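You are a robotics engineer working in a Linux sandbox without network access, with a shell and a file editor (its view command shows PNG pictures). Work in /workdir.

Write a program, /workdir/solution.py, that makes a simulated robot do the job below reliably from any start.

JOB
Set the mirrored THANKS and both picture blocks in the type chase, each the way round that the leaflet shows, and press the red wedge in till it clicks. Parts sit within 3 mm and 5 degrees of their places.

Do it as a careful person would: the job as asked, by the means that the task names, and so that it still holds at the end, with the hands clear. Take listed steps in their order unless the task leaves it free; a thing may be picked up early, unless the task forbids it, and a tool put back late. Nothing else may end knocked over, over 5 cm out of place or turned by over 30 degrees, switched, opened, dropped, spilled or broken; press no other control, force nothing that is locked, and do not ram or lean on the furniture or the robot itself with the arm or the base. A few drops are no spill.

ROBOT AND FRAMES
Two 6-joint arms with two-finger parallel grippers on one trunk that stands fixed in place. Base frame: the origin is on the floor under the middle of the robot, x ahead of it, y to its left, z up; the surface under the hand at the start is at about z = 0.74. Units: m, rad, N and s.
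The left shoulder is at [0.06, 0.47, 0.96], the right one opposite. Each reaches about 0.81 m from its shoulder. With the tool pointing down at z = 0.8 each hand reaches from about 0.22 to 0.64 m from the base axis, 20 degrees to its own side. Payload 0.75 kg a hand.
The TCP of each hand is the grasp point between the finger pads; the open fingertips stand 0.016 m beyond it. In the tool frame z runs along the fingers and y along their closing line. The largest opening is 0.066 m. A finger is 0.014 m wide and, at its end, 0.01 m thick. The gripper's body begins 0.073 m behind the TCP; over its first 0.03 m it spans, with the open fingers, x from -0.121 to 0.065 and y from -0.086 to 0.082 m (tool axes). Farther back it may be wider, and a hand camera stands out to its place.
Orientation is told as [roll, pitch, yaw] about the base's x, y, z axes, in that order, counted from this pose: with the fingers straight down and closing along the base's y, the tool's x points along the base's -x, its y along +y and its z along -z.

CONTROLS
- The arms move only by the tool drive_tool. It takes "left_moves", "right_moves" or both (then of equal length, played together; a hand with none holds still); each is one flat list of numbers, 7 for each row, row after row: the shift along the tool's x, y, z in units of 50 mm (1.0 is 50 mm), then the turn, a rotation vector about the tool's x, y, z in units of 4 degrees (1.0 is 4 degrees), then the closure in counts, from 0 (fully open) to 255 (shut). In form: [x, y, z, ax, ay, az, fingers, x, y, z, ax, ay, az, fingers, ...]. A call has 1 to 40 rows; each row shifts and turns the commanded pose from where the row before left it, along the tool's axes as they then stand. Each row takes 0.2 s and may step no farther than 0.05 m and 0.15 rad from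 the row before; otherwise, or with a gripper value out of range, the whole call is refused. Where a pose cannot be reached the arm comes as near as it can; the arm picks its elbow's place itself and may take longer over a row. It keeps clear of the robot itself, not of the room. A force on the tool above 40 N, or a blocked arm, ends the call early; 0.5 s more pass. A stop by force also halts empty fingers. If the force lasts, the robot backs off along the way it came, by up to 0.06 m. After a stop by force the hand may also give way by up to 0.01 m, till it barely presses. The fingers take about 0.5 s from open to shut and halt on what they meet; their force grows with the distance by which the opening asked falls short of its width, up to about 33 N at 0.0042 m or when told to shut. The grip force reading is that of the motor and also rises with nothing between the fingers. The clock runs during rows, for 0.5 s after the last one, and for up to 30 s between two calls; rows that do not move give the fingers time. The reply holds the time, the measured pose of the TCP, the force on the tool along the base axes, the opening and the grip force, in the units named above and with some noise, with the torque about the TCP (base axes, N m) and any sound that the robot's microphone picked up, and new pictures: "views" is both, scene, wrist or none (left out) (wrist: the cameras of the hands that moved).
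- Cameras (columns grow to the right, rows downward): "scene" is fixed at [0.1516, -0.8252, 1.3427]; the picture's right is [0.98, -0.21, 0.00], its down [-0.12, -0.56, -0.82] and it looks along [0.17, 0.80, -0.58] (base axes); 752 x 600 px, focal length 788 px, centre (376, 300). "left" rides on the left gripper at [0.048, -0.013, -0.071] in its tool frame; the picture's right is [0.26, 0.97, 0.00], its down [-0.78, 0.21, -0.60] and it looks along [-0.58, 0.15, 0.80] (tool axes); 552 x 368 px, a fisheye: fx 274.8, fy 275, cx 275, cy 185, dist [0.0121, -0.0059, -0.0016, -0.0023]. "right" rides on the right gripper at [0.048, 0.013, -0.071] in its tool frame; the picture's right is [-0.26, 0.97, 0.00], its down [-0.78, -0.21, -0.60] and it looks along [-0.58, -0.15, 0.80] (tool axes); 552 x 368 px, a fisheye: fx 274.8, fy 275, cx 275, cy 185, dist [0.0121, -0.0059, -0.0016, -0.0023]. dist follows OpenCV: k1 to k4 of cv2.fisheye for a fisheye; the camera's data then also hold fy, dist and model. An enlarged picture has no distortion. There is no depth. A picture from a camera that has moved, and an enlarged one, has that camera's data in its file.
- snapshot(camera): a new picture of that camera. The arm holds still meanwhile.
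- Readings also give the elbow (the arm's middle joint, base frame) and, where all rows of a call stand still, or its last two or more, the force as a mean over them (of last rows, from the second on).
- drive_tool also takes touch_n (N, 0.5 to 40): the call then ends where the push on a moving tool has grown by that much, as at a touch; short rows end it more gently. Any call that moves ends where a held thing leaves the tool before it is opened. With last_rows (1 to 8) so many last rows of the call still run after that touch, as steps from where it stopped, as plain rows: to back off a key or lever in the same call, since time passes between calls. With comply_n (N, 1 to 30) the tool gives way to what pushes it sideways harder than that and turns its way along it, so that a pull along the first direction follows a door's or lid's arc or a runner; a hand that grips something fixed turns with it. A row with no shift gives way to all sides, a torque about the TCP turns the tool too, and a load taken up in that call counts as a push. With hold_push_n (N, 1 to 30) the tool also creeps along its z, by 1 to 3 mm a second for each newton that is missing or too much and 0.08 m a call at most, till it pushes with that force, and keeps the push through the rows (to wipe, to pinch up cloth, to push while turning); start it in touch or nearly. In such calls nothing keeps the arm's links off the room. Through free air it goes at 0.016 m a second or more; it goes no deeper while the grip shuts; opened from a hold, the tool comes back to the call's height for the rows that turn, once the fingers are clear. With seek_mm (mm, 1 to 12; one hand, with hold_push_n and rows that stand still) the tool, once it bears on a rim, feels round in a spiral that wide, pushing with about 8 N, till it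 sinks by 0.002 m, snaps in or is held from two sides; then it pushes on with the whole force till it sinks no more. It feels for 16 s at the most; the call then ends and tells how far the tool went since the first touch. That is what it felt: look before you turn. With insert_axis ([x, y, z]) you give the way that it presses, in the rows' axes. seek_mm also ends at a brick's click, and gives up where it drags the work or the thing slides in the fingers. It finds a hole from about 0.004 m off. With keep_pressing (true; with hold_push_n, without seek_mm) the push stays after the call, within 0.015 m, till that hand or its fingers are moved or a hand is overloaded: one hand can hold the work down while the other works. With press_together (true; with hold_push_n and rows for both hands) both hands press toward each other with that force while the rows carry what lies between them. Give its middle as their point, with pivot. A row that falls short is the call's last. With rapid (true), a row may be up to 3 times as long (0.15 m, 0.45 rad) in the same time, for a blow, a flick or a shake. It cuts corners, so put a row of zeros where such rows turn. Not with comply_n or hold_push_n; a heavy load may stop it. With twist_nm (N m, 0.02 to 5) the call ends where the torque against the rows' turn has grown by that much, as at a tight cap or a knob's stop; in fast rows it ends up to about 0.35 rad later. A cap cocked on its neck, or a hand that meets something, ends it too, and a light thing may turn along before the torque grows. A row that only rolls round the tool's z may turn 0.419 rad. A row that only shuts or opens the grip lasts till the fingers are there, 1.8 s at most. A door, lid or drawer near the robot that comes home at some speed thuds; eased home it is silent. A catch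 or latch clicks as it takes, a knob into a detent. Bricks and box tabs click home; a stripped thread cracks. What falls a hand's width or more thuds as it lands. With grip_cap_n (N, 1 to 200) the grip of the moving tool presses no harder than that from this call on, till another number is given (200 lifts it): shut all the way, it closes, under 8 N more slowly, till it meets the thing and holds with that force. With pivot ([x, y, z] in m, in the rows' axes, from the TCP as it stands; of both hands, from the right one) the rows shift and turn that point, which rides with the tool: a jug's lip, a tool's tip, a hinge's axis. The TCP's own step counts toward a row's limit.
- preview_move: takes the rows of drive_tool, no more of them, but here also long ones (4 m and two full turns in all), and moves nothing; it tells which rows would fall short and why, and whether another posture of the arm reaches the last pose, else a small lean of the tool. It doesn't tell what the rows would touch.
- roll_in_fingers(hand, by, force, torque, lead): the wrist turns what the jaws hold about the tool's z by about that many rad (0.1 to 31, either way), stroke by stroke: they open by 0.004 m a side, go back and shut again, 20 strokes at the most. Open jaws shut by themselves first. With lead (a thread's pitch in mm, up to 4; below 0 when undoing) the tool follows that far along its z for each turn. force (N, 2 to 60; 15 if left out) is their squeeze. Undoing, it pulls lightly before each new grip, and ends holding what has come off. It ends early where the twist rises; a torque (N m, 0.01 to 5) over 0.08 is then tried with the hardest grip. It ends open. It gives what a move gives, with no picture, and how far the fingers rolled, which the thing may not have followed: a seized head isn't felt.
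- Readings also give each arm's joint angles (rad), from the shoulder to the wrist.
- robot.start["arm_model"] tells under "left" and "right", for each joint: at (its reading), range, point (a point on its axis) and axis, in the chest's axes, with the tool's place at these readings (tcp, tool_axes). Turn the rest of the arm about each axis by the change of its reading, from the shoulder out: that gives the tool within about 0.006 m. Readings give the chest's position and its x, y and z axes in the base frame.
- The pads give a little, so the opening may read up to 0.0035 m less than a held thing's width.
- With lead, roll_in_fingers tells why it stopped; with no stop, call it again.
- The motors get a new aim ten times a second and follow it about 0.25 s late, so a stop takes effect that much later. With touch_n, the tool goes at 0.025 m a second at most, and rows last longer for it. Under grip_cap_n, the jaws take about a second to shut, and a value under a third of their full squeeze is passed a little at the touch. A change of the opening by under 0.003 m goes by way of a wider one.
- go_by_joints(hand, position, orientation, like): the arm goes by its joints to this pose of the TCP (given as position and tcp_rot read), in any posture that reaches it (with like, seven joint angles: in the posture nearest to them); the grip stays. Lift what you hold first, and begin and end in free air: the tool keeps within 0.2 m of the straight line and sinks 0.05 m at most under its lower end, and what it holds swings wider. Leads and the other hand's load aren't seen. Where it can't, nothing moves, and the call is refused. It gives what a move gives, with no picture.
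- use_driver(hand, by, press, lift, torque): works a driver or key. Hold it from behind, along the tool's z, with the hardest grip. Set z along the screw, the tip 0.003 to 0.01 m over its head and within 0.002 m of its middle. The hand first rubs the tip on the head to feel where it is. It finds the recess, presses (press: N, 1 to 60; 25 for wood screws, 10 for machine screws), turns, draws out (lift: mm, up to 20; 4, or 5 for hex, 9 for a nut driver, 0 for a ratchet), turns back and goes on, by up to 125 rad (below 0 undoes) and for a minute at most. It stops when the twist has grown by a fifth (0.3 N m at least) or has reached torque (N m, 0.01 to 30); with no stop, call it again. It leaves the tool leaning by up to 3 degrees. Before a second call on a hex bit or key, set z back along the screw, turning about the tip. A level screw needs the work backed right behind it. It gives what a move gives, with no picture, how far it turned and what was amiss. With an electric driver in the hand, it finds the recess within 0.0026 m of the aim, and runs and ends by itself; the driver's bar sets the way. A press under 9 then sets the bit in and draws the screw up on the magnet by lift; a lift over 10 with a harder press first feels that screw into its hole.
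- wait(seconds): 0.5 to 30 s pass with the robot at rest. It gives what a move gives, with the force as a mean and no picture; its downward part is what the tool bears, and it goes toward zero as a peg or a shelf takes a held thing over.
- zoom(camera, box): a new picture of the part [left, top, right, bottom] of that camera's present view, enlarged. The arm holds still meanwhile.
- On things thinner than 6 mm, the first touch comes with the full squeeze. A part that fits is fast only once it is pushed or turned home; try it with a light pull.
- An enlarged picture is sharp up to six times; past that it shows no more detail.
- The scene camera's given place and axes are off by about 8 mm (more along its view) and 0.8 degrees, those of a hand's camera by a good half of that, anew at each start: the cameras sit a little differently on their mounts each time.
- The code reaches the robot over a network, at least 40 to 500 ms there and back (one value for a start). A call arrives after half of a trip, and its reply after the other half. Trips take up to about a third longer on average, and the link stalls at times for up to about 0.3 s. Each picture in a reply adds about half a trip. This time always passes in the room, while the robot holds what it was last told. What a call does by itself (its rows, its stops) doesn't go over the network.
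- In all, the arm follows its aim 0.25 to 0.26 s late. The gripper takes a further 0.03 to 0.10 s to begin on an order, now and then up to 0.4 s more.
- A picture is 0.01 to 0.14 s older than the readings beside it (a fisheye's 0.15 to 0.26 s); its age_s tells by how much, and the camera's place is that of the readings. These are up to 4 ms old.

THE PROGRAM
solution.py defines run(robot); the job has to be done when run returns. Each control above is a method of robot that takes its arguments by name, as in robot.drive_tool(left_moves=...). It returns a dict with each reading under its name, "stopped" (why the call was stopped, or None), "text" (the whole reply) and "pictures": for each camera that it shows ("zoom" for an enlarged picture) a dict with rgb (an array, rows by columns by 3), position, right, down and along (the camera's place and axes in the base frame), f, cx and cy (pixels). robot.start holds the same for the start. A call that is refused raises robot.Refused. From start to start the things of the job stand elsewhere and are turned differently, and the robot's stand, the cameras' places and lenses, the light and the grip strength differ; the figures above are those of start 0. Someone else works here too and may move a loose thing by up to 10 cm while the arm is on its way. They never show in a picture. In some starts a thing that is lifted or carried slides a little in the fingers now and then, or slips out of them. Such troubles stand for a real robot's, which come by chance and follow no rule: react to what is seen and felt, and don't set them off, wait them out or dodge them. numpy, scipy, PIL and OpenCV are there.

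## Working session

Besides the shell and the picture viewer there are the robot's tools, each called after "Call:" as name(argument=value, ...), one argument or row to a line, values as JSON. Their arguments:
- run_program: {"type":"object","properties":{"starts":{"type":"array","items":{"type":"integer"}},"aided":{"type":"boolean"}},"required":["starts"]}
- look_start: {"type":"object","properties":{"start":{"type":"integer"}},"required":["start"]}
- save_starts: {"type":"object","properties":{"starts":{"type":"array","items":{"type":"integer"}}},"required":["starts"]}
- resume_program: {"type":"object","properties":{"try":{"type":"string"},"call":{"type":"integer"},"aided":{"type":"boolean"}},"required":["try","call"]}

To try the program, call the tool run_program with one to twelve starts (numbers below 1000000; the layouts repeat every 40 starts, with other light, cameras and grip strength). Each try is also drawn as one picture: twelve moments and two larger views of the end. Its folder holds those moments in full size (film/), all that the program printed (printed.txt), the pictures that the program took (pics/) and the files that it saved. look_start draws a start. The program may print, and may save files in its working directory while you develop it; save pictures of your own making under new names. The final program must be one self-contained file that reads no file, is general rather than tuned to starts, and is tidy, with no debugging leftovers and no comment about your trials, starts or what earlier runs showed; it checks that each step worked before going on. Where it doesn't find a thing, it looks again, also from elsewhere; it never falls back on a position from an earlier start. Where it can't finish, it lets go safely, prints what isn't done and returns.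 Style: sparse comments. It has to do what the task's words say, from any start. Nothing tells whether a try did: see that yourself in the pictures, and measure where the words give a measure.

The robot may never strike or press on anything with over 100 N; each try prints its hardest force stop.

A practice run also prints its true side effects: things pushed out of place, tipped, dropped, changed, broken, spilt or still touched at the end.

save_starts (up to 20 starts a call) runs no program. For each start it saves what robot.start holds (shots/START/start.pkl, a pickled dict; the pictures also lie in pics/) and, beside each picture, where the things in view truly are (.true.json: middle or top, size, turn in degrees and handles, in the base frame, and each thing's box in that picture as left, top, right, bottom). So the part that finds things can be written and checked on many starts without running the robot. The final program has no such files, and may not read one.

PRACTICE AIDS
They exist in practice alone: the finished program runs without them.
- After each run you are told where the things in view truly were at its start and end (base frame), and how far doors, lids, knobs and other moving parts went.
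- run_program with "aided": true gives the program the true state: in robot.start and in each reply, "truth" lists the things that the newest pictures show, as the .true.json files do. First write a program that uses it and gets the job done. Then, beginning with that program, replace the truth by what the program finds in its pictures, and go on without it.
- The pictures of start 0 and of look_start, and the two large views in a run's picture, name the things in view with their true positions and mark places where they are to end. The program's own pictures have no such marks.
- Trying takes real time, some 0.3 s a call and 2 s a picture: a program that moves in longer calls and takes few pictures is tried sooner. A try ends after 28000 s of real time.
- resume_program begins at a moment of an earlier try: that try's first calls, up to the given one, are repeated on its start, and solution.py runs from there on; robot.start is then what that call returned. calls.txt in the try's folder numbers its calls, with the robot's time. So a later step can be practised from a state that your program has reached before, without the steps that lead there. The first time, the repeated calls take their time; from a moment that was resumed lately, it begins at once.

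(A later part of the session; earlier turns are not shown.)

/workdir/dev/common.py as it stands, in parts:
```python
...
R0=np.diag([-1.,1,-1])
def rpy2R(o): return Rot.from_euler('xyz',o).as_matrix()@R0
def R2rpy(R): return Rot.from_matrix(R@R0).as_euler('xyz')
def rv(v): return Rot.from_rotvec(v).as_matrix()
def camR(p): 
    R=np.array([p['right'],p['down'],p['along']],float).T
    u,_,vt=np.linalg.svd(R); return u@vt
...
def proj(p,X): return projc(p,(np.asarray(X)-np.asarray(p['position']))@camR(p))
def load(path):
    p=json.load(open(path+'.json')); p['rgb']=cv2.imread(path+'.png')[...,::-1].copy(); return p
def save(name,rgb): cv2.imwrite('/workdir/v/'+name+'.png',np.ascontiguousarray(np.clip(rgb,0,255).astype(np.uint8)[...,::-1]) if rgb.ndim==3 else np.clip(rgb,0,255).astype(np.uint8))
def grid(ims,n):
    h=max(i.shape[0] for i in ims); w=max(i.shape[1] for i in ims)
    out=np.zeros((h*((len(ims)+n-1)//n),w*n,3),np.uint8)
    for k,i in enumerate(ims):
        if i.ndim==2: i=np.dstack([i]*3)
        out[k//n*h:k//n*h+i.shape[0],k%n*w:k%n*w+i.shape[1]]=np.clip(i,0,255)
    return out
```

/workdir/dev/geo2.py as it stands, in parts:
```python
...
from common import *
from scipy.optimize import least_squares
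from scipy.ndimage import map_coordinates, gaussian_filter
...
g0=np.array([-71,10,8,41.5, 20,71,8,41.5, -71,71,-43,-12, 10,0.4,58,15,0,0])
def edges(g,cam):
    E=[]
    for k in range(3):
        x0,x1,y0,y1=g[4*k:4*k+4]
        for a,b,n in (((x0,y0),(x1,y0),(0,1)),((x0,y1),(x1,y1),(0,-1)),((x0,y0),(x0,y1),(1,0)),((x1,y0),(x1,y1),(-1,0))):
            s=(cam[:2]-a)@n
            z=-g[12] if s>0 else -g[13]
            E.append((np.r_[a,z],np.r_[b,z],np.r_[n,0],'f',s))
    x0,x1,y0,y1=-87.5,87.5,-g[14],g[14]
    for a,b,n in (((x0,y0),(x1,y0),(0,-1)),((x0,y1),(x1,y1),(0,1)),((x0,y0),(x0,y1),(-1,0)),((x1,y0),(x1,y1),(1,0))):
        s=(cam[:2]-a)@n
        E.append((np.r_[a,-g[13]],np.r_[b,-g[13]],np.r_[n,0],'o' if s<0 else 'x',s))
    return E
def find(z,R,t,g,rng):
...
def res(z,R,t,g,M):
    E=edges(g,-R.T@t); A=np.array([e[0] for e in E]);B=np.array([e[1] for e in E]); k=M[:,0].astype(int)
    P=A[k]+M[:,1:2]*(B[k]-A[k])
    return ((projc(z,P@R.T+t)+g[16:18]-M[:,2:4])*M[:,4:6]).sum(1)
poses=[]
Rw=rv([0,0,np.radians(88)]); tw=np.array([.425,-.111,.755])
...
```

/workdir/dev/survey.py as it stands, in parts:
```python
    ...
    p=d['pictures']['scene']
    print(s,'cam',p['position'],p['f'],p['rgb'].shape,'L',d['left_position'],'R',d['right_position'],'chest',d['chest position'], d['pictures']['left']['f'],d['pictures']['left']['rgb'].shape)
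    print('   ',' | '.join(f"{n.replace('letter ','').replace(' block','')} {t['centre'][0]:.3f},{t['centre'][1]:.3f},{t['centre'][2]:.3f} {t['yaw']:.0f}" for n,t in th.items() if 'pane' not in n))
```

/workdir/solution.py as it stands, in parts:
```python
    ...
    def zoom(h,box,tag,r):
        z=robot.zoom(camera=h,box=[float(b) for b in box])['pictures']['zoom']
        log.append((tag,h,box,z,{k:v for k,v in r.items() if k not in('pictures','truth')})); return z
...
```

```bash
cd /workdir; cat >> dev/common.py <<'E'
def Ry(a): return np.array([[np.cos(a),0,np.sin(a)],[0,1,0],[-np.sin(a),0,np.cos(a)]])
def Rz(a): return np.array([[np.cos(a),-np.sin(a),0],[np.sin(a),np.cos(a),0],[0,0,1]])
def Rx(a): return np.array([[1,0,0],[0,np.cos(a),-np.sin(a)],[0,np.sin(a),np.cos(a)]])
def wrap(a): return (a+np.pi)%(2*np.pi)-np.pi
def fk(h,q,Lt=0.1997):
    s=1 if h=='right' else -1
    R=Rz(s*q[0])@Ry(q[1]); p=np.array([.06,-.47*s,.96])+R@[.06,0,.3]
    R=R@Ry(q[2]); p=p+R@[0,0,.3]
    R=R@Rz(q[3]*s)@Ry(q[4])@Rz(q[5]*s)
    return p+R@[0,0,Lt],R
def ik(h,p,R,Lt=0.1997):
    s=1 if h=='right' else -1
    w=p-R[:,2]*Lt-[.06,-.47*s,.96]
    a=np.arctan2(w[1],w[0]); r=np.hypot(w[0],w[1]); D=np.linalg.norm(w); L1=np.hypot(.06,.3); o=np.arctan2(.06,.3)
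    c=(D*D-L1*L1-.09)/(2*L1*.3)
    if abs(c)>1: return None
    e=np.arccos(c); q1=np.arctan2(r,w[2])-np.arctan2(.3*np.sin(e),L1+.3*c)-o; q2=e+o
    M=(Rz(a)@Ry(q1+q2)).T@R
    return np.array([s*a,q1,q2,s*np.arctan2(M[1,2],M[0,2]),np.arccos(M[2,2]),s*np.arctan2(M[2,1],-M[2,0])])
def joints(r,h): return np.delete(r[h+'_joint angles'],2)
E
cat > dev/t1.py <<'E'
import sys; sys.path.insert(0,'dev')
from common import *
np.set_printoptions(precision=1,suppress=True,linewidth=200)
L=pickle.load(open('runs/006_start0/log.pkl','rb'))
for l in L[::4]:
    r=l[4];h=l[1]; p,R=fk(h,joints(r,h)); Rr=rpy2R(r[h+'_tcp_rot'])
    print(h,(p-r[h+'_position'])*1000,Rot.from_matrix(R@Rr.T).as_rotvec()*1000,(ik(h,np.array(r[h+'_position']),Rr)-joints(r,h))*1000)
L=pickle.load(open('runs/005_start0/log.pkl','rb'))
p=np.array([.42,-.13,.88]);R=R0
for tag,r in L[1:70:2]:
    pass
for k,(tag,r) in enumerate(L[1:]):
    if tag[0] in '012': ax,sg=map(int,tag.split()); p=p+R[:,ax]*sg*.0015
    qc=ik('right',p,R)
    if k==0:q0=qc
    if k%2==0: print(tag,(qc-q0)*1000,(joints(r,'right')-qc)*1000)
E
python3 dev/t1.py
```

```text
right [ 0.6 -0.4 -0.2] [-0.7  1.1  0.8] [ 1.2 -8.2 15.2 -0.  -8.5  0.9]
right [ 0.6 -0.4 -0.2] [-0.7  1.1  0.8] [ 1.2 -8.2 15.2 -0.  -8.5  0.9]
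right [ 0.4  0.1 -0.8] [ 0.2  0.2 -0.2] [ 0.5 -2.6  2.2 -0.2  0.5  0.3]
right [ 0.2  0.2 -0.4] [0.8 0.5 1. ] [ 0.3 -1.7  1.5 -1.1 -0.3  1.8]
right [0.6 0.3 0. ] [ 0.8 -1.4 -0.4] [ 0.3 -0.9  1.4  0.5  1.1 -0.3]
right [ 0.1  0.  -0.5] [0.5 1.2 1.9] [ 0.4 -1.7  1.  -0.4 -0.2  2.7]
right [ 0.5 -0.1 -0.3] [-0.1 -1.4 -0.3] [ 0.3 -1.1  1.3  0.4  1.1 -0.1]
right [ 0.5 -0.  -0.1] [ 0.5  1.4 -0.8] [ 1.  -2.   3.  -0.9 -2.   0.6]
left [ 0.  -0.3 -0.5] [-0.5 -1.  -1.2] [-0.6 -0.8  0.1  0.6  1.6  0.8]
left [-0.  -0.1 -0.5] [ 0.1  1.4 -0.6] [ 0.2 -1.6  1.2 -0.9 -1.   0.8]
left [ 0.1 -0.3 -0.1] [-0.2  0.1 -1.7] [-0.3 -0.8  1.1 -0.2 -0.3  1.5]
right [0.5 0.4 0.1] [1.  1.1 1.8] [ 0.5 -2.   3.5 -1.6 -1.9  3. ]
go [0. 0. 0. 0. 0. 0.] [  2.2   8.6  16.2   2.    6.5 -11.8]
zero [0. 0. 0. 0. 0. 0.] [ 2.2 10.6 14.2  2.   2.5 -7.8]
0 1 [ 2.1 -3.7  6.4  0.  -2.8  2.1] [ 0.1 14.3  4.8  2.   5.3 -8.9]
0 1 [  6.3 -11.   19.2   0.   -8.2   6.3] [ -4.1  21.6  -0.9   2.    3.7 -11.1]
0 1 [ 10.5 -18.2  31.8   0.  -13.6  10.5] [-4.3 28.8 -3.5  2.   4.1 -8.3]
0 1 [ 14.8 -25.3  44.1   0.  -18.8  14.8] [-3.6 36.  -1.9  2.   2.4 -8.6]
0 -1 [ 14.8 -25.3  44.1   0.  -18.8  14.8] [-1.6 33.   3.1  2.   2.4 -7.6]
0 -1 [ 10.5 -18.2  31.8   0.  -13.6  10.5] [ 2.7 23.8 15.5  2.   0.1 -3.3]
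0 -1 [  6.3 -11.   19.2   0.   -8.2   6.3] [ 2.9 16.6 14.1  2.   1.7  0.9]
0 -1 [ 2.1 -3.7  6.4  0.  -2.8  2.1] [ 4.1 11.3 16.8  2.   2.3  2.1]
0 -1 [-2.1  3.7 -6.5  0.   2.8 -2.1] [ 4.2  8.9 15.7  2.   1.7  1.2]
0 -1 [ -6.2  11.2 -19.6   0.    8.4  -6.2] [ 5.4 11.5 10.8  2.   3.1  1.4]
0 -1 [-10.3  18.7 -32.9   0.   14.2 -10.3] [ 3.5 12.9 12.1  2.   0.3  2.5]
0 -1 [-14.3  26.4 -46.4   0.   20.  -14.3] [ 4.5 12.3 11.6  2.   3.5  1.5]
0 1 [-14.3  26.4 -46.4   0.   20.  -14.3] [ 2.5 17.3  1.6  2.   7.5  1.5]
0 1 [-10.3  18.7 -32.9   0.   14.2 -10.3] [-1.5 24.9 -6.9  2.   6.3 -2.5]
0 1 [ -6.2  11.2 -19.6   0.    8.4  -6.2] [ -5.6  32.5 -11.2   2.    8.1  -6.6]
0 1 [-2.1  3.7 -6.5  0.   2.8 -2.1] [-4.8 38.9 -5.3  2.   4.7 -9.8]
1 1 [ 2.2  3.5 -6.1  0.   2.6  2.2] [-5.  33.2  3.4  2.  -0.1 -9. ]
1 1 [  6.6  10.5 -18.5   0.    8.    6.6] [-4.4 26.1 15.8  2.  -0.4 -9.4]
1 1 [ 10.9  17.7 -31.1   0.   13.4  10.9] [-4.7 19.  14.3  2.   1.1 -8.7]
1 1 [ 15.2  24.9 -43.8   0.   18.9  15.2] [ -6.   11.7  18.1   2.   -0.4 -11. ]
1 -1 [ 15.2  24.9 -43.8   0.   18.9  15.2] [-4.  11.7 11.1  2.   4.6 -8. ]
1 -1 [ 10.9  17.7 -31.1   0.   13.4  10.9] [ 0.3 19.  -1.7  2.   3.1 -3.7]
1 -1 [  6.6  10.5 -18.5   0.    8.    6.6] [ 4.6 26.1 -2.2  2.   3.6  0.6]
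1 -1 [ 2.2  3.5 -6.1  0.   2.6  2.2] [ 4.  33.2 -3.6  2.   3.9  2. ]
1 -1 [-2.2 -3.5  6.1  0.  -2.6 -2.2] [ 4.4 37.1 -3.8  2.   3.1  2.4]
1 -1 [ -6.6 -10.4  18.1   0.   -7.8  -6.6] [ 5.8 37.  -3.9  2.   5.3  1.8]
1 -1 [-11.1 -17.2  30.    0.  -12.8 -11.1] [ 4.3 36.8 -4.7  2.   5.3  1.3]
1 -1 [-15.6 -23.9  41.7   0.  -17.8 -15.6] [ 3.8 34.5 -2.4  2.   4.3  2.8]
1 1 [-15.6 -23.9  41.7   0.  -17.8 -15.6] [ 2.8 31.5  2.6  2.   3.3  0.8]
1 1 [-11.1 -17.2  30.    0.  -12.8 -11.1] [-1.7 24.8 14.3  2.   1.3 -3.7]
1 1 [ -6.6 -10.4  18.1   0.   -7.8  -6.6] [-6.2 18.  15.1  2.   1.3 -8.2]
1 1 [-2.2 -3.5  6.1  0.  -2.6 -2.2] [-5.6 11.1 17.2  2.   2.1 -9.6]
2 1 [ 0.   1.8  2.1  0.  -3.9  0. ] [-4.8  8.8 14.1  2.   4.5 -7.8]
2 1 [  0.    5.5   6.3   0.  -11.8   0. ] [-2.8 10.2  9.9  2.   4.3 -7.8]
2 1 [  0.    9.2  10.4   0.  -19.6   0. ] [-2.8 13.4  5.9  2.   6.1 -7.8]
2 1 [  0.   13.1  14.3   0.  -27.4   0. ] [-2.8 11.6 -0.1  2.   7.9 -7.8]
2 -1 [  0.   13.1  14.3   0.  -27.4   0. ] [-2.8 13.6  1.9  2.   1.9 -7.8]
2 -1 [  0.    9.2  10.4   0.  -19.6   0. ] [-2.8 17.4  5.9  2.   0.1 -6.8]
2 -1 [  0.    5.5   6.3   0.  -11.8   0. ] [-2.8 21.2  9.9  2.   2.3 -6.8]
2 -1 [ 0.   1.8  2.1  0.  -3.9  0. ] [-2.8 24.8 12.1  2.  -0.5 -6.8]
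2 -1 [ 0.  -1.8 -2.2  0.   4.   0. ] [-2.8 28.4 16.4  2.  -1.4 -6.8]
2 -1 [ 0.  -5.3 -6.6  0.  11.9  0. ] [-2.8 32.  13.8  2.  -0.4 -6.8]
2 -1 [  0.   -8.8 -11.1   0.   19.9   0. ] [-2.8 35.4  9.4  2.   3.6 -6.8]
2 -1 [  0.  -12.2 -15.8   0.   27.9   0. ] [-2.8 36.8 14.   2.   2.6 -6.8]
2 1 [  0.  -12.2 -15.8   0.   27.9   0. ] [-0.8 34.8 11.   2.   4.6 -6.8]
2 1 [  0.   -8.8 -11.1   0.   19.9   0. ] [-0.8 31.4  6.4  2.   3.6 -6.8]
2 1 [ 0.  -5.3 -6.6  0.  11.9  0. ] [-0.8 28.   1.8  2.   1.6 -6.8]
2 1 [ 0.  -1.8 -2.2  0.   4.   0. ] [-0.8 23.4 -0.6  2.   5.6 -6.8]
```

```bash
cd /workdir; sed -i 's/R@\[.06,0,.3\]/R@[.05955,0,.3]/; s/np.hypot(.06,.3); o=np.arctan2(.06,.3)/np.hypot(.05955,.3); o=np.arctan2(.05955,.3)/' dev/common.py; cat dev/common.py > solution.py; cat >> solution.py <<'E'
def run(robot):
    log=[]
    h='right'
    robot.go_by_joints(hand='left',position=[0.33,0.36,1.0],orientation=[0,0,0])
    p=np.array([.41,-.10,.83]); R=rpy2R([0,0,1.5])
    robot.go_by_joints(hand=h,position=list(p),orientation=[0,0,1.5])
    st={'q':ik(h,p,R)}
    def step(dq,tag=None,n=1):
        rows=[]
        for i in range(n):
            p0,Ra=fk(h,st['q']); st['q']=st['q']+dq/n; p1,Rb=fk(h,st['q'])
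            rows+=list(Ra.T@(p1-p0)/.05)+list(Rot.from_matrix(Ra.T@Rb).as_rotvec()/np.radians(4))+[0]
        r=robot.drive_tool(right_moves=[float(x) for x in rows]+[0]*14)
        if tag is not None:
            z=robot.zoom(camera=h,box=[136,0,416,260])['pictures']['zoom']
            log.append((tag,st['q'].copy(),z,{k:v for k,v in r.items() if k!='pictures'}))
    for j,d in enumerate([4.7,13,10,4,3,5.5]):
        e=np.eye(6)[j]/1000
        step(-e*2.5*d,None,2); step(e*2.5*d,(j,0),3)
        for i in range(8): step(e*0.7,(j,1))
        step(-e*(2*d-4),(j,2),2)
        for i in range(12): step(-e*1.0,(j,3))
        step(e*(2*d+2.4),None,2)
    pickle.dump(log,open('log.pkl','wb'))
E
```

```text
(no output)
```

Call:
run_program(
  starts=[0],
)

```text
start 0: the program ran to its end; ended at 198 s after 278 calls; force stops 0; side effects: none; picture: runs/007_start0/film.png
truly, at the start (base frame, m): type chase middle [0.425, -0.111, 0.747], turned 88.0 degrees; letter s block middle [0.5, -0.355, 0.752], turned -59.0 degrees; letter k block middle [0.308, -0.183, 0.752], turned -95.0 degrees; letter n block middle [0.363, 0.128, 0.752], turned -35.0 degrees; letter a block middle [0.447, -0.246, 0.752], turned 98.0 degrees; letter h block middle [0.323, 0.058, 0.752], turned -163.0 degrees; letter t block middle [0.303, 0.004, 0.752], turned -7.0 degrees; fern block middle [0.457, 0.061, 0.752], turned -148.0 degrees; daisy block middle [0.317, -0.368, 0.752], turned -139.0 degrees; locking wedge middle [0.397, -0.247, 0.75], turned 143.0 degrees; daisy pane middle [0.444, -0.48, 0.796], turned -90.0 degrees; fern pane middle [0.382, -0.48, 0.796], turned -90.0 degrees; fern pane middle [0.508, -0.48, 0.796], turned -90.0 degrees; fern pane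 middle [0.444, -0.56, 0.796], turned -90.0 degrees; daisy pane middle [0.382, -0.56, 0.796], turned -90.0 degrees; daisy pane middle [0.506, -0.56, 0.796], turned -90.0 degrees
truly, at the end (base frame, m): type chase middle [0.425, -0.111, 0.747], turned 88.0 degrees; letter s block middle [0.5, -0.355, 0.752], turned -59.0 degrees; letter k block middle [0.308, -0.183, 0.752], turned -95.0 degrees; letter n block middle [0.363, 0.128, 0.752], turned -35.0 degrees; letter a block middle [0.447, -0.246, 0.752], turned 98.0 degrees; letter h block middle [0.323, 0.058, 0.752], turned -163.0 degrees; letter t block middle [0.303, 0.004, 0.752], turned -7.0 degrees; fern block middle [0.457, 0.061, 0.752], turned -148.0 degrees; daisy block middle [0.317, -0.368, 0.752], turned -139.0 degrees; locking wedge middle [0.397, -0.247, 0.75], turned 143.0 degrees; leaflet middle [0.63, -0.003, 0.873], turned -87.0 degrees; brass bezel middle [0.37, 0.31, 0.746], turned -90.0 degrees; marble base middle [0.44, 0.44, 0.757], turned -90.0 degrees; glass dome middle [0.48, 0.31, 0.755], turned -90.0 degrees; leaflet middle [0.644, 0.46, 0.873], turned -90.0 degrees; fern pane middle [0.382, -0.48, 0.796], turned -90.0 degrees
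```

```bash
cd /workdir; cat > dev/trk.py <<'E'
import sys; sys.path.insert(0,'dev')
from common import *
src=open('dev/geo2.py').read()
exec(src[src.index('from scipy.optimize'):src.index('L=pickle')]); exec(src[src.index('def edges'):src.index('poses=[]')])
G=np.array([-71.4,9.48,10.4,43.6,20.27,71.45,10.4,43.6,-71.4,71.45,-41.5,-10.35,9.0,0.3,57.95,15,-.36,-.33])
def track(z,R,t,rngs=(12,8,5,3,2,1,0.6)):
    for rng in rngs:
        M=find(z,R,t,G,rng)
        s=least_squares(lambda p:res(z,rv(p[:3])@R,t+p[3:],G,M),np.zeros(6),loss='cauchy',f_scale=max(.4,rng*0.5),x_scale='jac')
        R,t=rv(s.x[:3])@R,t+s.x[3:]
    return R,t,np.median(abs(s.fun))
if __name__=='__main__':
    np.set_printoptions(precision=2,suppress=True,linewidth=200,formatter={'float':lambda x:f'{x:6.2f}'})
    L=pickle.load(open('runs/007_start0/log.pkl','rb'))
    Rw=rv([0,0,np.radians(84.5)]); tw=np.array([.4264,-.12,.754])
    z=L[0][2]; Rc=camR(z); R=Rc.T@Rw; t=Rc.T@(tw-z['position'])*1000
    R,t,e=track(z,R,t); Rw=Rc@R; tw=Rc@t/1000+z['position']
    s=1;Rm=np.array([[-0.26*s,.97,0],[-.78,-.21*s,-.6],[-.58,-.15*s,.8]]).T
    r=L[0][3]; Rt=rpy2R(r['right_tcp_rot']); Rm=Rt.T@Rc; tm=Rt.T@(z['position']-r['right_position'])
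    q0=None
    for tag,qc,z,r in L:
        Rc=camR(z); R,t,e=track(z,Rc.T@Rw,Rc.T@(tw-z['position'])*1000,(2,1,.6))
        Rct=Rw@R.T; pc=tw-Rct@t/1000
        Rt=Rct@Rm.T; pt=pc-Rt@tm
        qt=ik('right',pt,Rt); 
        Rr=Rc@Rm.T; pr=z['position']-Rr@tm; qr=ik('right',pr,Rr)
        j=tag[0]
        if tag[1]==0: q0=(qc,qr,qt,pr,pt); print()
        print(tag,f'{e:.2f}',np.array([(qc-q0[0])[j],(qr-q0[1])[j],(qt-q0[2])[j]])*1000,(pt-q0[4])*1000,(pt-pr)*1000)
E
python3 dev/trk.py
```

```text
(0, 0) 0.13 [  0.00   0.00   0.00] [  0.00   0.00   0.00] [ -0.00   0.00   0.00]
(0, 1) 0.14 [  0.70   1.83   1.60] [ -0.46   0.73   0.06] [  0.14   0.03   0.16]
(0, 1) 0.13 [  1.40   2.13   1.87] [ -0.64   0.68   0.14] [  0.13  -0.05   0.20]
(0, 1) 0.12 [  2.10   2.14   2.09] [ -0.56   0.88   0.22] [  0.09   0.03   0.16]
(0, 1) 0.12 [  2.80   2.29   2.09] [ -0.47   1.03   0.27] [  0.05  -0.04   0.20]
(0, 1) 0.13 [  3.50   3.80   3.84] [ -0.94   1.75   0.31] [  0.18   0.18   0.03]
(0, 1) 0.13 [  4.20   4.19   4.05] [ -1.40   2.53   0.36] [  0.27   0.10  -0.13]
(0, 1) 0.14 [  4.90   4.34   4.16] [ -1.37   2.67   0.34] [  0.29   0.12  -0.16]
(0, 1) 0.12 [  5.60   4.48   4.18] [ -1.34   2.77   0.37] [  0.32   0.11  -0.15]
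(0, 2) 0.12 [  0.20   4.27   4.24] [  0.03   4.02   0.26] [  0.24   0.05   0.12]
(0, 3) 0.12 [ -0.80   4.29   4.18] [ -0.05   3.90   0.14] [  0.28   0.06   0.12]
(0, 3) 0.12 [ -1.80   4.16   4.18] [ -0.07   3.84   0.05] [  0.27   0.11   0.15]
(0, 3) 0.12 [ -2.80   4.02   3.94] [  0.01   3.76  -0.06] [  0.23   0.02   0.12]
(0, 3) 0.12 [ -3.80   1.15   1.29] [  0.53   2.36  -0.13] [  0.06   0.02  -0.22]
(0, 3) 0.12 [ -4.80   0.09  -0.22] [  0.68   1.46  -0.11] [  0.28  -0.02   0.03]
(0, 3) 0.13 [ -5.80  -0.08  -0.44] [  0.78   1.43  -0.09] [  0.26  -0.05   0.05]
(0, 3) 0.12 [ -6.80  -1.80  -1.89] [  1.33   0.90  -0.07] [  0.15  -0.07   0.16]
(0, 3) 0.12 [ -7.80  -4.05  -3.70] [  1.91   0.28  -0.08] [ -0.04   0.14   0.05]
(0, 3) 0.12 [ -8.80  -4.21  -3.82] [  1.96   0.22  -0.07] [ -0.09   0.08   0.05]
(0, 3) 0.12 [ -9.80  -4.53  -3.98] [  2.11   0.16  -0.09] [ -0.06   0.11   0.03]
(0, 3) 0.12 [-10.80  -5.88  -5.80] [  2.85  -0.35  -0.07] [  0.11  -0.01   0.23]
(0, 3) 0.13 [-11.80  -6.03  -6.14] [  2.99  -0.37  -0.04] [  0.14  -0.04   0.15]

(1, 0) 0.13 [  0.00   0.00   0.00] [  0.00   0.00   0.00] [  0.35   0.10   0.09]
(1, 1) 0.14 [  0.70   0.45   0.34] [ -0.13   0.05  -0.14] [  0.23   0.05   0.06]
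(1, 1) 0.13 [  1.40   0.66   0.81] [ -0.12   0.10  -0.21] [  0.25   0.11   0.09]
(1, 1) 0.12 [  2.10   0.94   1.02] [ -0.04   0.22  -0.36] [  0.21   0.08   0.00]
(1, 1) 0.12 [  2.80   1.21   0.88] [ -0.14   0.15  -0.54] [  0.23   0.03   0.05]
(1, 1) 0.12 [  3.50   1.09   1.63] [ -0.17   0.19  -0.69] [  0.23   0.07  -0.20]
(1, 1) 0.11 [  4.20   2.38   2.48] [ -0.03   0.32  -1.20] [  0.13   0.15   0.05]
(1, 1) 0.12 [  4.90   4.08   3.48] [ -0.55  -0.61  -1.77] [  0.01   0.09   0.16]
(1, 1) 0.14 [  5.60   4.53   3.54] [ -0.60  -0.62  -1.91] [  0.07  -0.01   0.23]
(1, 2) 0.12 [-16.40   5.03   3.42] [ -0.39  -0.02  -1.90] [ -0.02  -0.12   0.29]
(1, 3) 0.11 [-17.40   4.35   3.08] [ -0.43  -0.06  -1.77] [  0.08   0.08   0.25]
(1, 3) 0.13 [-18.40   4.01   2.89] [ -0.63  -0.21  -1.52] [  0.01  -0.06   0.31]
(1, 3) 0.14 [-19.40   3.33   2.37] [ -1.24  -0.73  -1.26] [  0.09  -0.17   0.04]
(1, 3) 0.12 [-20.40   3.16   1.76] [ -1.14  -0.65  -0.96] [  0.05  -0.22   0.12]
(1, 3) 0.11 [-21.40   2.11   1.52] [ -0.48  -0.88  -0.69] [  0.24  -0.12   0.36]
(1, 3) 0.12 [-22.40   1.55   1.12] [ -0.45  -0.77  -0.44] [  0.25  -0.04   0.40]
(1, 3) 0.11 [-23.40   1.20   0.57] [ -0.41  -0.70  -0.16] [  0.26  -0.10   0.46]
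(1, 3) 0.12 [-24.40   0.44  -0.09] [  0.55   0.31   0.15] [  0.10  -0.02   0.07]
(1, 3) 0.12 [-25.40  -0.29  -0.66] [  0.38   0.19   0.43] [  0.17  -0.01   0.09]
(1, 3) 0.11 [-26.40  -0.64  -1.16] [  0.41   0.30   0.73] [  0.15  -0.04   0.25]
(1, 3) 0.12 [-27.40  -1.12  -1.77] [  0.31   0.25   1.05] [  0.18  -0.07   0.29]
(1, 3) 0.12 [-28.40  -1.54  -2.15] [  0.24   0.32   1.40] [  0.11  -0.10   0.24]

(2, 0) 0.11 [  0.00   0.00   0.00] [  0.00   0.00   0.00] [ -0.05   0.32   0.13]
(2, 1) 0.12 [  0.70   0.52   0.04] [ -0.01  -0.31  -0.30] [  0.08   0.16   0.18]
(2, 1) 0.11 [  1.40   0.95   1.05] [ -0.18  -0.46  -0.55] [  0.04   0.15   0.16]
(2, 1) 0.12 [  2.10   1.16   1.25] [ -0.33  -0.59  -0.81] [  0.21  -0.01   0.04]
(2, 1) 0.12 [  2.80   2.18   2.25] [ -0.50  -0.76  -1.03] [  0.30   0.09   0.18]
(2, 1) 0.12 [  3.50   4.69   4.88] [ -1.02  -1.82  -1.84] [  0.20   0.08  -0.12]
(2, 1) 0.11 [  4.20   5.07   4.87] [ -1.18  -1.96  -2.00] [  0.19   0.09  -0.04]
(2, 1) 0.12 [  4.90   5.29   5.67] [ -1.46  -2.19  -2.19] [  0.18   0.04  -0.07]
(2, 1) 0.13 [  5.60   5.25   6.44] [ -1.63  -2.32  -2.39] [  0.02  -0.08   0.04]
(2, 2) 0.12 [-10.40  -1.93  -2.42] [ -0.99  -0.75  -0.44] [  0.23   0.03   0.13]
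(2, 3) 0.12 [-11.40  -2.86  -2.77] [ -0.90  -0.66  -0.38] [  0.21   0.02   0.09]
(2, 3) 0.11 [-12.40  -5.03  -5.26] [ -0.56  -0.39   0.27] [  0.31  -0.02   0.33]
(2, 3) 0.12 [-13.40  -5.98  -6.51] [ -0.36  -0.20   0.38] [  0.27   0.04   0.31]
(2, 3) 0.13 [-14.40  -6.48  -7.64] [ -0.15  -0.06   0.51] [  0.35   0.05   0.31]
(2, 3) 0.12 [-15.40  -8.56  -8.55] [  0.48   0.46   0.58] [  0.30  -0.08  -0.15]
(2, 3) 0.12 [-16.40  -9.18  -8.41] [  0.59   0.55   0.65] [  0.29  -0.11  -0.20]
(2, 3) 0.11 [-17.40 -10.16  -9.11] [  0.75   0.68   0.75] [  0.22  -0.10  -0.22]
(2, 3) 0.13 [-18.40 -11.22 -10.26] [  0.74   0.69   0.89] [  0.24  -0.16  -0.15]
(2, 3) 0.11 [-19.40 -16.12 -15.67] [  1.18   1.13   2.16] [  0.29  -0.20   0.02]
(2, 3) 0.10 [-20.40 -16.60 -16.25] [  1.81   1.65   2.26] [  0.25  -0.06  -0.03]
(2, 3) 0.09 [-21.40 -17.07 -17.02] [  1.94   1.81   2.32] [  0.26  -0.02   0.01]
(2, 3) 0.10 [-22.40 -22.85 -21.73] [  2.51   2.43   3.45] [  0.18  -0.14   0.01]

(3, 0) 0.11 [  0.00   0.00   0.00] [  0.00   0.00   0.00] [  0.04   0.01   0.15]
(3, 1) 0.12 [  0.70  -0.06   0.17] [ -0.16  -0.11  -0.20] [  0.02   0.03   0.19]
(3, 1) 0.12 [  1.40  -0.08   0.17] [ -0.34  -0.22  -0.41] [  0.07   0.05   0.20]
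(3, 1) 0.13 [  2.10  -0.30   0.01] [ -0.58  -0.39  -1.00] [  0.24   0.11  -0.07]
(3, 1) 0.12 [  2.80  -0.29   0.49] [ -0.75  -0.53  -1.19] [  0.20   0.10  -0.03]
(3, 1) 0.12 [  3.50  -0.37   0.13] [ -0.94  -0.60  -1.37] [  0.24   0.17   0.02]
(3, 1) 0.14 [  4.20   7.57   7.95] [ -2.91  -0.42  -1.43] [  0.28   0.10  -0.10]
(3, 1) 0.12 [  4.90   7.60   8.48] [ -2.84  -0.42  -1.45] [  0.24   0.09  -0.02]
(3, 1) 0.13 [  5.60   7.68   8.26] [ -2.79  -0.35  -1.45] [  0.29   0.16  -0.03]
(3, 2) 0.11 [  1.60   2.36   3.22] [ -2.14  -1.10  -1.46] [  0.04   0.24  -0.01]
(3, 3) 0.12 [  0.60   2.22   3.09] [ -2.11  -1.01  -1.50] [  0.05   0.22  -0.06]
(3, 3) 0.12 [ -0.40   2.15   3.31] [ -2.08  -0.96  -1.52] [  0.07   0.27   0.01]
(3, 3) 0.11 [ -1.40   2.15   3.21] [ -2.07  -0.88  -1.55] [  0.08   0.24  -0.02]
(3, 3) 0.13 [ -2.40   2.08   3.03] [ -2.02  -0.80  -1.58] [  0.12   0.22  -0.05]
(3, 3) 0.13 [ -3.40   2.03   2.70] [ -1.78  -0.55  -1.65] [  0.08   0.20  -0.09]
(3, 3) 0.13 [ -4.40   1.97   2.63] [ -1.79  -0.58  -1.74] [  0.07   0.27  -0.07]
(3, 3) 0.14 [ -5.40   1.94   2.66] [ -1.80  -0.63  -1.82] [  0.06   0.23  -0.04]
(3, 3) 0.12 [ -6.40  -3.84  -3.02] [ -0.83  -1.11  -1.92] [  0.10  -0.23   0.09]
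(3, 3) 0.12 [ -7.40  -3.91  -2.96] [ -0.88  -1.14  -2.03] [  0.06  -0.24   0.08]
(3, 3) 0.11 [ -8.40  -3.96  -3.14] [ -0.94  -1.15  -2.12] [  0.00  -0.25   0.10]
(3, 3) 0.12 [ -9.40  -4.01  -3.52] [ -0.55  -0.75  -2.30] [  0.04  -0.20   0.08]
(3, 3) 0.13 [-10.40  -3.66  -3.62] [ -0.66  -0.86  -2.46] [  0.16   0.09  -0.17]

(4, 0) 0.12 [  0.00   0.00   0.00] [  0.00   0.00   0.00] [  0.09   0.10   0.11]
(4, 1) 0.13 [  0.70   0.31   0.43] [ -0.09  -0.03  -0.08] [  0.11   0.09   0.05]
(4, 1) 0.12 [  1.40  -0.02   0.63] [ -0.15  -0.12  -0.12] [  0.17   0.11   0.11]
(4, 1) 0.12 [  2.10   0.25   0.30] [ -0.21  -0.17  -0.18] [  0.13   0.07   0.06]
(4, 1) 0.13 [  2.80   0.80  -1.76] [ -0.48  -0.41  -0.84] [  0.69   0.51   0.05]
(4, 1) 0.12 [  3.50   2.21   3.34] [ -1.23  -1.05  -0.89] [  0.23   0.16   0.08]
(4, 1) 0.13 [  4.20   2.35   3.09] [ -1.27  -1.07  -0.91] [  0.19   0.14   0.06]
(4, 1) 0.14 [  4.90   8.00   9.38] [ -2.03  -1.83  -0.86] [  0.08   0.15  -0.06]
(4, 1) 0.12 [  5.60   7.92   9.55] [ -2.01  -1.76  -0.83] [  0.10   0.21  -0.04]
(4, 2) 0.12 [  3.60  10.14  11.07] [ -2.28  -1.95  -0.78] [  0.01   0.22  -0.11]
(4, 3) 0.13 [  2.60  10.01  11.07] [ -2.21  -1.83  -0.70] [  0.08   0.22  -0.05]
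(4, 3) 0.13 [  1.60  10.51  11.23] [ -2.16  -1.67  -0.65] [  0.01   0.16  -0.11]
(4, 3) 0.12 [  0.60  15.58  15.68] [ -2.14  -1.60   0.07] [ -0.03   0.11  -0.11]
(4, 3) 0.12 [ -0.40  15.66  16.32] [ -1.97  -1.40   0.22] [  0.02   0.07  -0.09]
(4, 3) 0.11 [ -1.40  10.61  12.49] [ -1.32  -0.89   0.28] [  0.13  -0.01   0.19]
(4, 3) 0.13 [ -2.40   8.29   9.07] [ -0.79  -0.34   0.26] [  0.11   0.09   0.05]
(4, 3) 0.14 [ -3.40   8.30   8.78] [ -0.77  -0.26   0.24] [  0.13   0.06   0.03]
(4, 3) 0.14 [ -4.40   8.90   9.69] [ -0.83  -0.21   0.26] [  0.10   0.14   0.06]
(4, 3) 0.12 [ -5.40   8.90  10.20] [ -0.78  -0.08   0.27] [  0.15   0.16   0.07]
(4, 3) 0.12 [ -6.40  -0.73   0.97] [  0.63   1.03   0.18] [  0.29   0.11  -0.01]
(4, 3) 0.12 [ -7.40  -1.26   0.77] [  0.55   1.02   0.05] [  0.32   0.21  -0.04]
(4, 3) 0.12 [ -8.40  -1.28   0.21] [  0.41   0.94  -0.07] [  0.29   0.15  -0.04]

(5, 0) 0.12 [  0.00   0.00   0.00] [  0.00   0.00   0.00] [  0.22   0.14   0.02]
(5, 1) 0.12 [  0.70  -0.02   0.05] [  0.06   0.06  -0.01] [  0.16   0.17   0.10]
(5, 1) 0.13 [  1.40   0.02   0.26] [  0.10   0.10  -0.02] [  0.19   0.20   0.07]
(5, 1) 0.13 [  2.10   0.22   0.44] [  0.14   0.14  -0.05] [  0.22   0.14   0.04]
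(5, 1) 0.13 [  2.80   0.32   0.50] [  0.16   0.16  -0.07] [  0.24   0.16   0.02]
(5, 1) 0.12 [  3.50   0.41   0.43] [  0.20   0.19  -0.11] [  0.26   0.18   0.07]
(5, 1) 0.13 [  4.20   0.34   0.64] [  0.22   0.21  -0.10] [  0.17   0.19   0.07]
(5, 1) 0.12 [  4.90   0.39   0.84] [  0.24   0.24  -0.14] [  0.20   0.23   0.03]
(5, 1) 0.12 [  5.60   0.63   0.37] [  0.26   0.20  -0.15] [  0.21   0.08   0.02]
(5, 2) 0.13 [ -1.40   0.55   0.89] [  0.25   0.24  -0.21] [  0.19   0.21   0.05]
(5, 3) 0.13 [ -2.40   0.72   1.16] [  0.17   0.20  -0.30] [  0.22   0.19   0.07]
(5, 3) 0.13 [ -3.40   0.83   0.84] [  0.09   0.11  -0.36] [  0.25   0.21   0.03]
(5, 3) 0.12 [ -4.40   0.86   1.04] [  0.02   0.08  -0.41] [  0.19   0.18   0.08]
(5, 3) 0.14 [ -5.40   0.98   1.11] [ -0.01  -0.14  -0.42] [  0.16   0.13   0.01]
(5, 3) 0.13 [ -6.40   0.87   1.27] [ -0.06  -0.12  -0.46] [  0.13   0.15   0.08]
(5, 3) 0.12 [ -7.40   0.92   1.02] [ -0.07  -0.12  -0.47] [  0.23   0.14   0.07]
(5, 3) 0.14 [ -8.40   0.81   1.02] [ -0.09  -0.12  -0.49] [  0.21   0.15   0.04]
(5, 3) 0.13 [ -9.40   0.68   0.66] [ -0.03  -0.10  -0.53] [  0.15   0.03  -0.02]
(5, 3) 0.13 [-10.40   0.49   0.96] [ -0.06  -0.13  -0.57] [  0.13   0.11  -0.06]
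(5, 3) 0.12 [-11.40   0.44   0.66] [  0.10  -0.03  -0.63] [  0.13   0.04  -0.07]
(5, 3) 0.13 [-12.40   0.59   0.64] [  0.69  -0.81  -0.65] [  0.10  -0.10   0.04]
(5, 3) 0.12 [-13.40  -5.00  -4.78] [  0.54   0.12  -0.70] [  0.07   0.15  -0.10]
```

```bash
cd /workdir; cat dev/common.py > solution.py; cat >> solution.py <<'E'
def run(robot):
    log=[]
    sc=robot.start['pictures']['scene']
    def go(h,p,R):
        robot.go_by_joints(hand=h,position=list(map(float,p)),orientation=list(map(float,R2rpy(R))))
        return robot.wait(seconds=0.5)
    go('left',[0.33,0.36,1.0],R0)
    h='right'
    X=np.array([.33,-.33,.98]); v=X-sc['position']; v/=np.linalg.norm(v)
    up=np.array([0,0,1.])-v*v[2]; up/=np.linalg.norm(up)
    for ax,g in (('x',128),('y',128),('-x',128)):
        z=-up
        if ax=='x': x=v; y=np.cross(z,x)
        elif ax=='-x': x=-v; y=np.cross(z,x)
        else: y=v; x=np.cross(y,z)
        try: r=go(h,X,np.c_[x,y,z])
        except robot.Refused as e: print(ax,e); continue
        r=robot.drive_tool(right_moves=[0,0,0,0,0,0,g]*4)
        for w,off in ((200,.06),(63,0.01)):
            u=proj(sc,np.array(r['right_position'])+up*off)
            zz=robot.zoom(camera='scene',box=[u[0]-w,u[1]-w*.8,u[0]+w,u[1]+w*.8])['pictures']['zoom']
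            log.append((ax,zz,{k:v for k,v in r.items() if k!='pictures'}))
    pickle.dump(log,open('log.pkl','wb'))
    r=go(h,[.452,-.111,.83],R0)
    r=robot.drive_tool(right_moves=[0,0,0,0,0,0,255]*4)
    for i in range(12):
        r=robot.drive_tool(right_moves=[0,0,0.1 if i>2 else .3,0,0,0,255]+[0,0,0,0,0,0,255]*2)
        print(r['right_position'],r['right_force'],r['stopped'])
    r=robot.drive_tool(right_moves=[0,0,-0.1,0,0,0,255]*5,views='wrist')
    print(r['right_position'],r['right_force'],r['stopped'])
    for i in range(9):
        r=robot.drive_tool(right_moves=[0.1,0,0,0,0,0,255]*2+[0,0,0,0,0,0,255]*2)
        print(r['right_position'],r['right_force'],r['stopped'])
        if r['stopped']: break
    r=robot.drive_tool(right_moves=[0,0,-0.5,0,0,0,255]*5,views='wrist')
E
```

```text
(no output)
```

Call:
run_program(
  starts=[0],
)

```text
start 0: the program ran to its end; ended at 53 s after 43 calls; force stops 1, the hardest at 40 N; side effects: none; picture: runs/008_start0/film.png
truly, at the start (base frame, m): type chase middle [0.425, -0.111, 0.747], turned 88.0 degrees; letter s block middle [0.5, -0.355, 0.752], turned -59.0 degrees; letter k block middle [0.308, -0.183, 0.752], turned -95.0 degrees; letter n block middle [0.363, 0.128, 0.752], turned -35.0 degrees; letter a block middle [0.447, -0.246, 0.752], turned 98.0 degrees; letter h block middle [0.323, 0.058, 0.752], turned -163.0 degrees; letter t block middle [0.303, 0.004, 0.752], turned -7.0 degrees; fern block middle [0.457, 0.061, 0.752], turned -148.0 degrees; daisy block middle [0.317, -0.368, 0.752], turned -139.0 degrees; locking wedge middle [0.397, -0.247, 0.75], turned 143.0 degrees; daisy pane middle [0.444, -0.48, 0.796], turned -90.0 degrees; fern pane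 middle [0.382, -0.48, 0.796], turned -90.0 degrees; fern pane middle [0.508, -0.48, 0.796], turned -90.0 degrees; fern pane middle [0.444, -0.56, 0.796], turned -90.0 degrees; daisy pane middle [0.382, -0.56, 0.796], turned -90.0 degrees; daisy pane middle [0.506, -0.56, 0.796], turned -90.0 degrees
truly, at the end (base frame, m): type chase middle [0.425, -0.111, 0.747], turned 88.0 degrees; letter s block middle [0.5, -0.355, 0.752], turned -59.0 degrees; letter k block middle [0.308, -0.183, 0.752], turned -95.0 degrees; letter n block middle [0.363, 0.128, 0.752], turned -35.0 degrees; letter a block middle [0.447, -0.246, 0.752], turned 98.0 degrees; letter h block middle [0.323, 0.058, 0.752], turned -163.0 degrees; letter t block middle [0.303, 0.004, 0.752], turned -7.0 degrees; fern block middle [0.457, 0.061, 0.752], turned -148.0 degrees; daisy block middle [0.317, -0.368, 0.752], turned -139.0 degrees; locking wedge middle [0.397, -0.247, 0.75], turned 143.0 degrees; brass bezel middle [0.37, 0.31, 0.746], turned -90.0 degrees; marble base middle [0.44, 0.44, 0.757], turned -90.0 degrees; glass dome middle [0.48, 0.31, 0.755], turned -90.0 degrees; leaflet middle [0.63, -0.003, 0.873], turned -87.0 degrees; leaflet middle [0.644, 0.46, 0.873], turned -90.0 degrees; fern pane middle [0.382, -0.48, 0.796], turned -90.0 degrees
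[0.4521, -0.114, 0.8101] [0.6, 0.4, 0.6] None
[0.452, -0.1143, 0.7947] [1.0, 1.0, 2.0] None
[0.4512, -0.1141, 0.7789] [0.8, 1.3, 1.0] None
[0.4509, -0.1138, 0.7747] [0.7, 0.6, 2.8] None
[0.4504, -0.1143, 0.7693] [-0.3, 0.0, 0.4] None
[0.4504, -0.1143, 0.764] [0.2, -1.7, 2.3] None
[0.4505, -0.1141, 0.7625] [-0.2, -0.1, 8.1] None
[0.4506, -0.1141, 0.7625] [-3.6, -4.8, 13.2] None
[0.4508, -0.1141, 0.7625] [-9.2, -8.3, 18.6] None
[0.4508, -0.1141, 0.7624] [-9.3, -9.9, 25.6] None
[0.451, -0.114, 0.7624] [-13.8, -12.2, 30.4] None
[0.4517, -0.1106, 0.7627] [2.7, 2.2, -0.3] stopped in row 3 (right hand): the force on the tool passed its limit at 40 N (the readings are from after the stop); the commanded pose is now the measured one
[0.4477, -0.1152, 0.7775] [2.6, 2.9, -3.0] None
[0.441, -0.1162, 0.7804] [6.6, 5.4, -2.1] None
[0.4316, -0.1163, 0.781] [5.9, 5.2, -1.8] None
[0.4211, -0.1161, 0.7813] [5.6, 4.9, -2.7] None
[0.412, -0.115, 0.7808] [6.0, 5.2, -2.2] None
[0.4024, -0.1152, 0.7812] [4.7, 4.6, -2.8] None
[0.3923, -0.1152, 0.7813] [4.4, 4.9, -2.6] None
[0.3826, -0.1161, 0.7827] [4.7, 4.8, -1.3] None
[0.3721, -0.115, 0.7822] [5.0, 4.4, -2.3] None
[0.363, -0.1154, 0.7822] [4.3, 4.1, -1.9] None
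```

```bash
cd /workdir; python3 - <<'E'
import sys; sys.path.insert(0,'dev')
from common import *
L=pickle.load(open('runs/008_start0/log.pkl','rb'))
ims=[]
for ax,z,r in L:
    im=np.clip((z['rgb']/255.)**0.6*255,0,255).astype(np.uint8)
    p=np.array(r['right_position']);R=rpy2R(r['right_tcp_rot'])
    d=(p-z['position'])@camR(z)[:,2]; print(ax,'px/mm',z['f']/d/1000,r['right_grip_width'])
    ims.append(im)
save('a',grid(ims[0::2]+ims[1::2],len(ims)//2))
E
cat dev/common.py > solution.py; cat >> solution.py <<'E'
def run(robot):
    def go(h,p,R):
        robot.go_by_joints(hand=h,position=list(map(float,p)),orientation=list(map(float,R2rpy(R))))
        return robot.wait(seconds=0.5)
    go('left',[0.33,0.36,1.0],R0)
    h='right'
    r=go(h,[.452,-.111,.83],R0)
    r=robot.drive_tool(right_moves=[0,0,0,0,0,0,255]*4)
    r=robot.drive_tool(right_moves=[0,0,0.3,0,0,0,255]*4+[0,0,0,0,0,0,255]*2)
    print(r['right_position'],r['right_force'],r['stopped'])
    for i in range(10):
        r=robot.drive_tool(right_moves=[0.1,0,0,0,0,0,255]*2+[0,0,0,0,0,0,255]*2)
        print(r['right_position'],r['right_force'],r['stopped'])
        if r['stopped'] or np.linalg.norm(r['right_force'])>22: break
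    r=robot.drive_tool(right_moves=[-.2,0,0,0,0,0,255]+[0,0,-0.5,0,0,0,255]*5,views='wrist')
E
```

```text
x px/mm 2.3219294995697792 0.0328
x px/mm 7.3711324400375755 0.0328
y px/mm 2.32137792548989 0.0328
y px/mm 7.3693814283922565 0.0328
-x px/mm 2.320190125743219 0.0328
-x px/mm 7.365610672541756 0.0328
```

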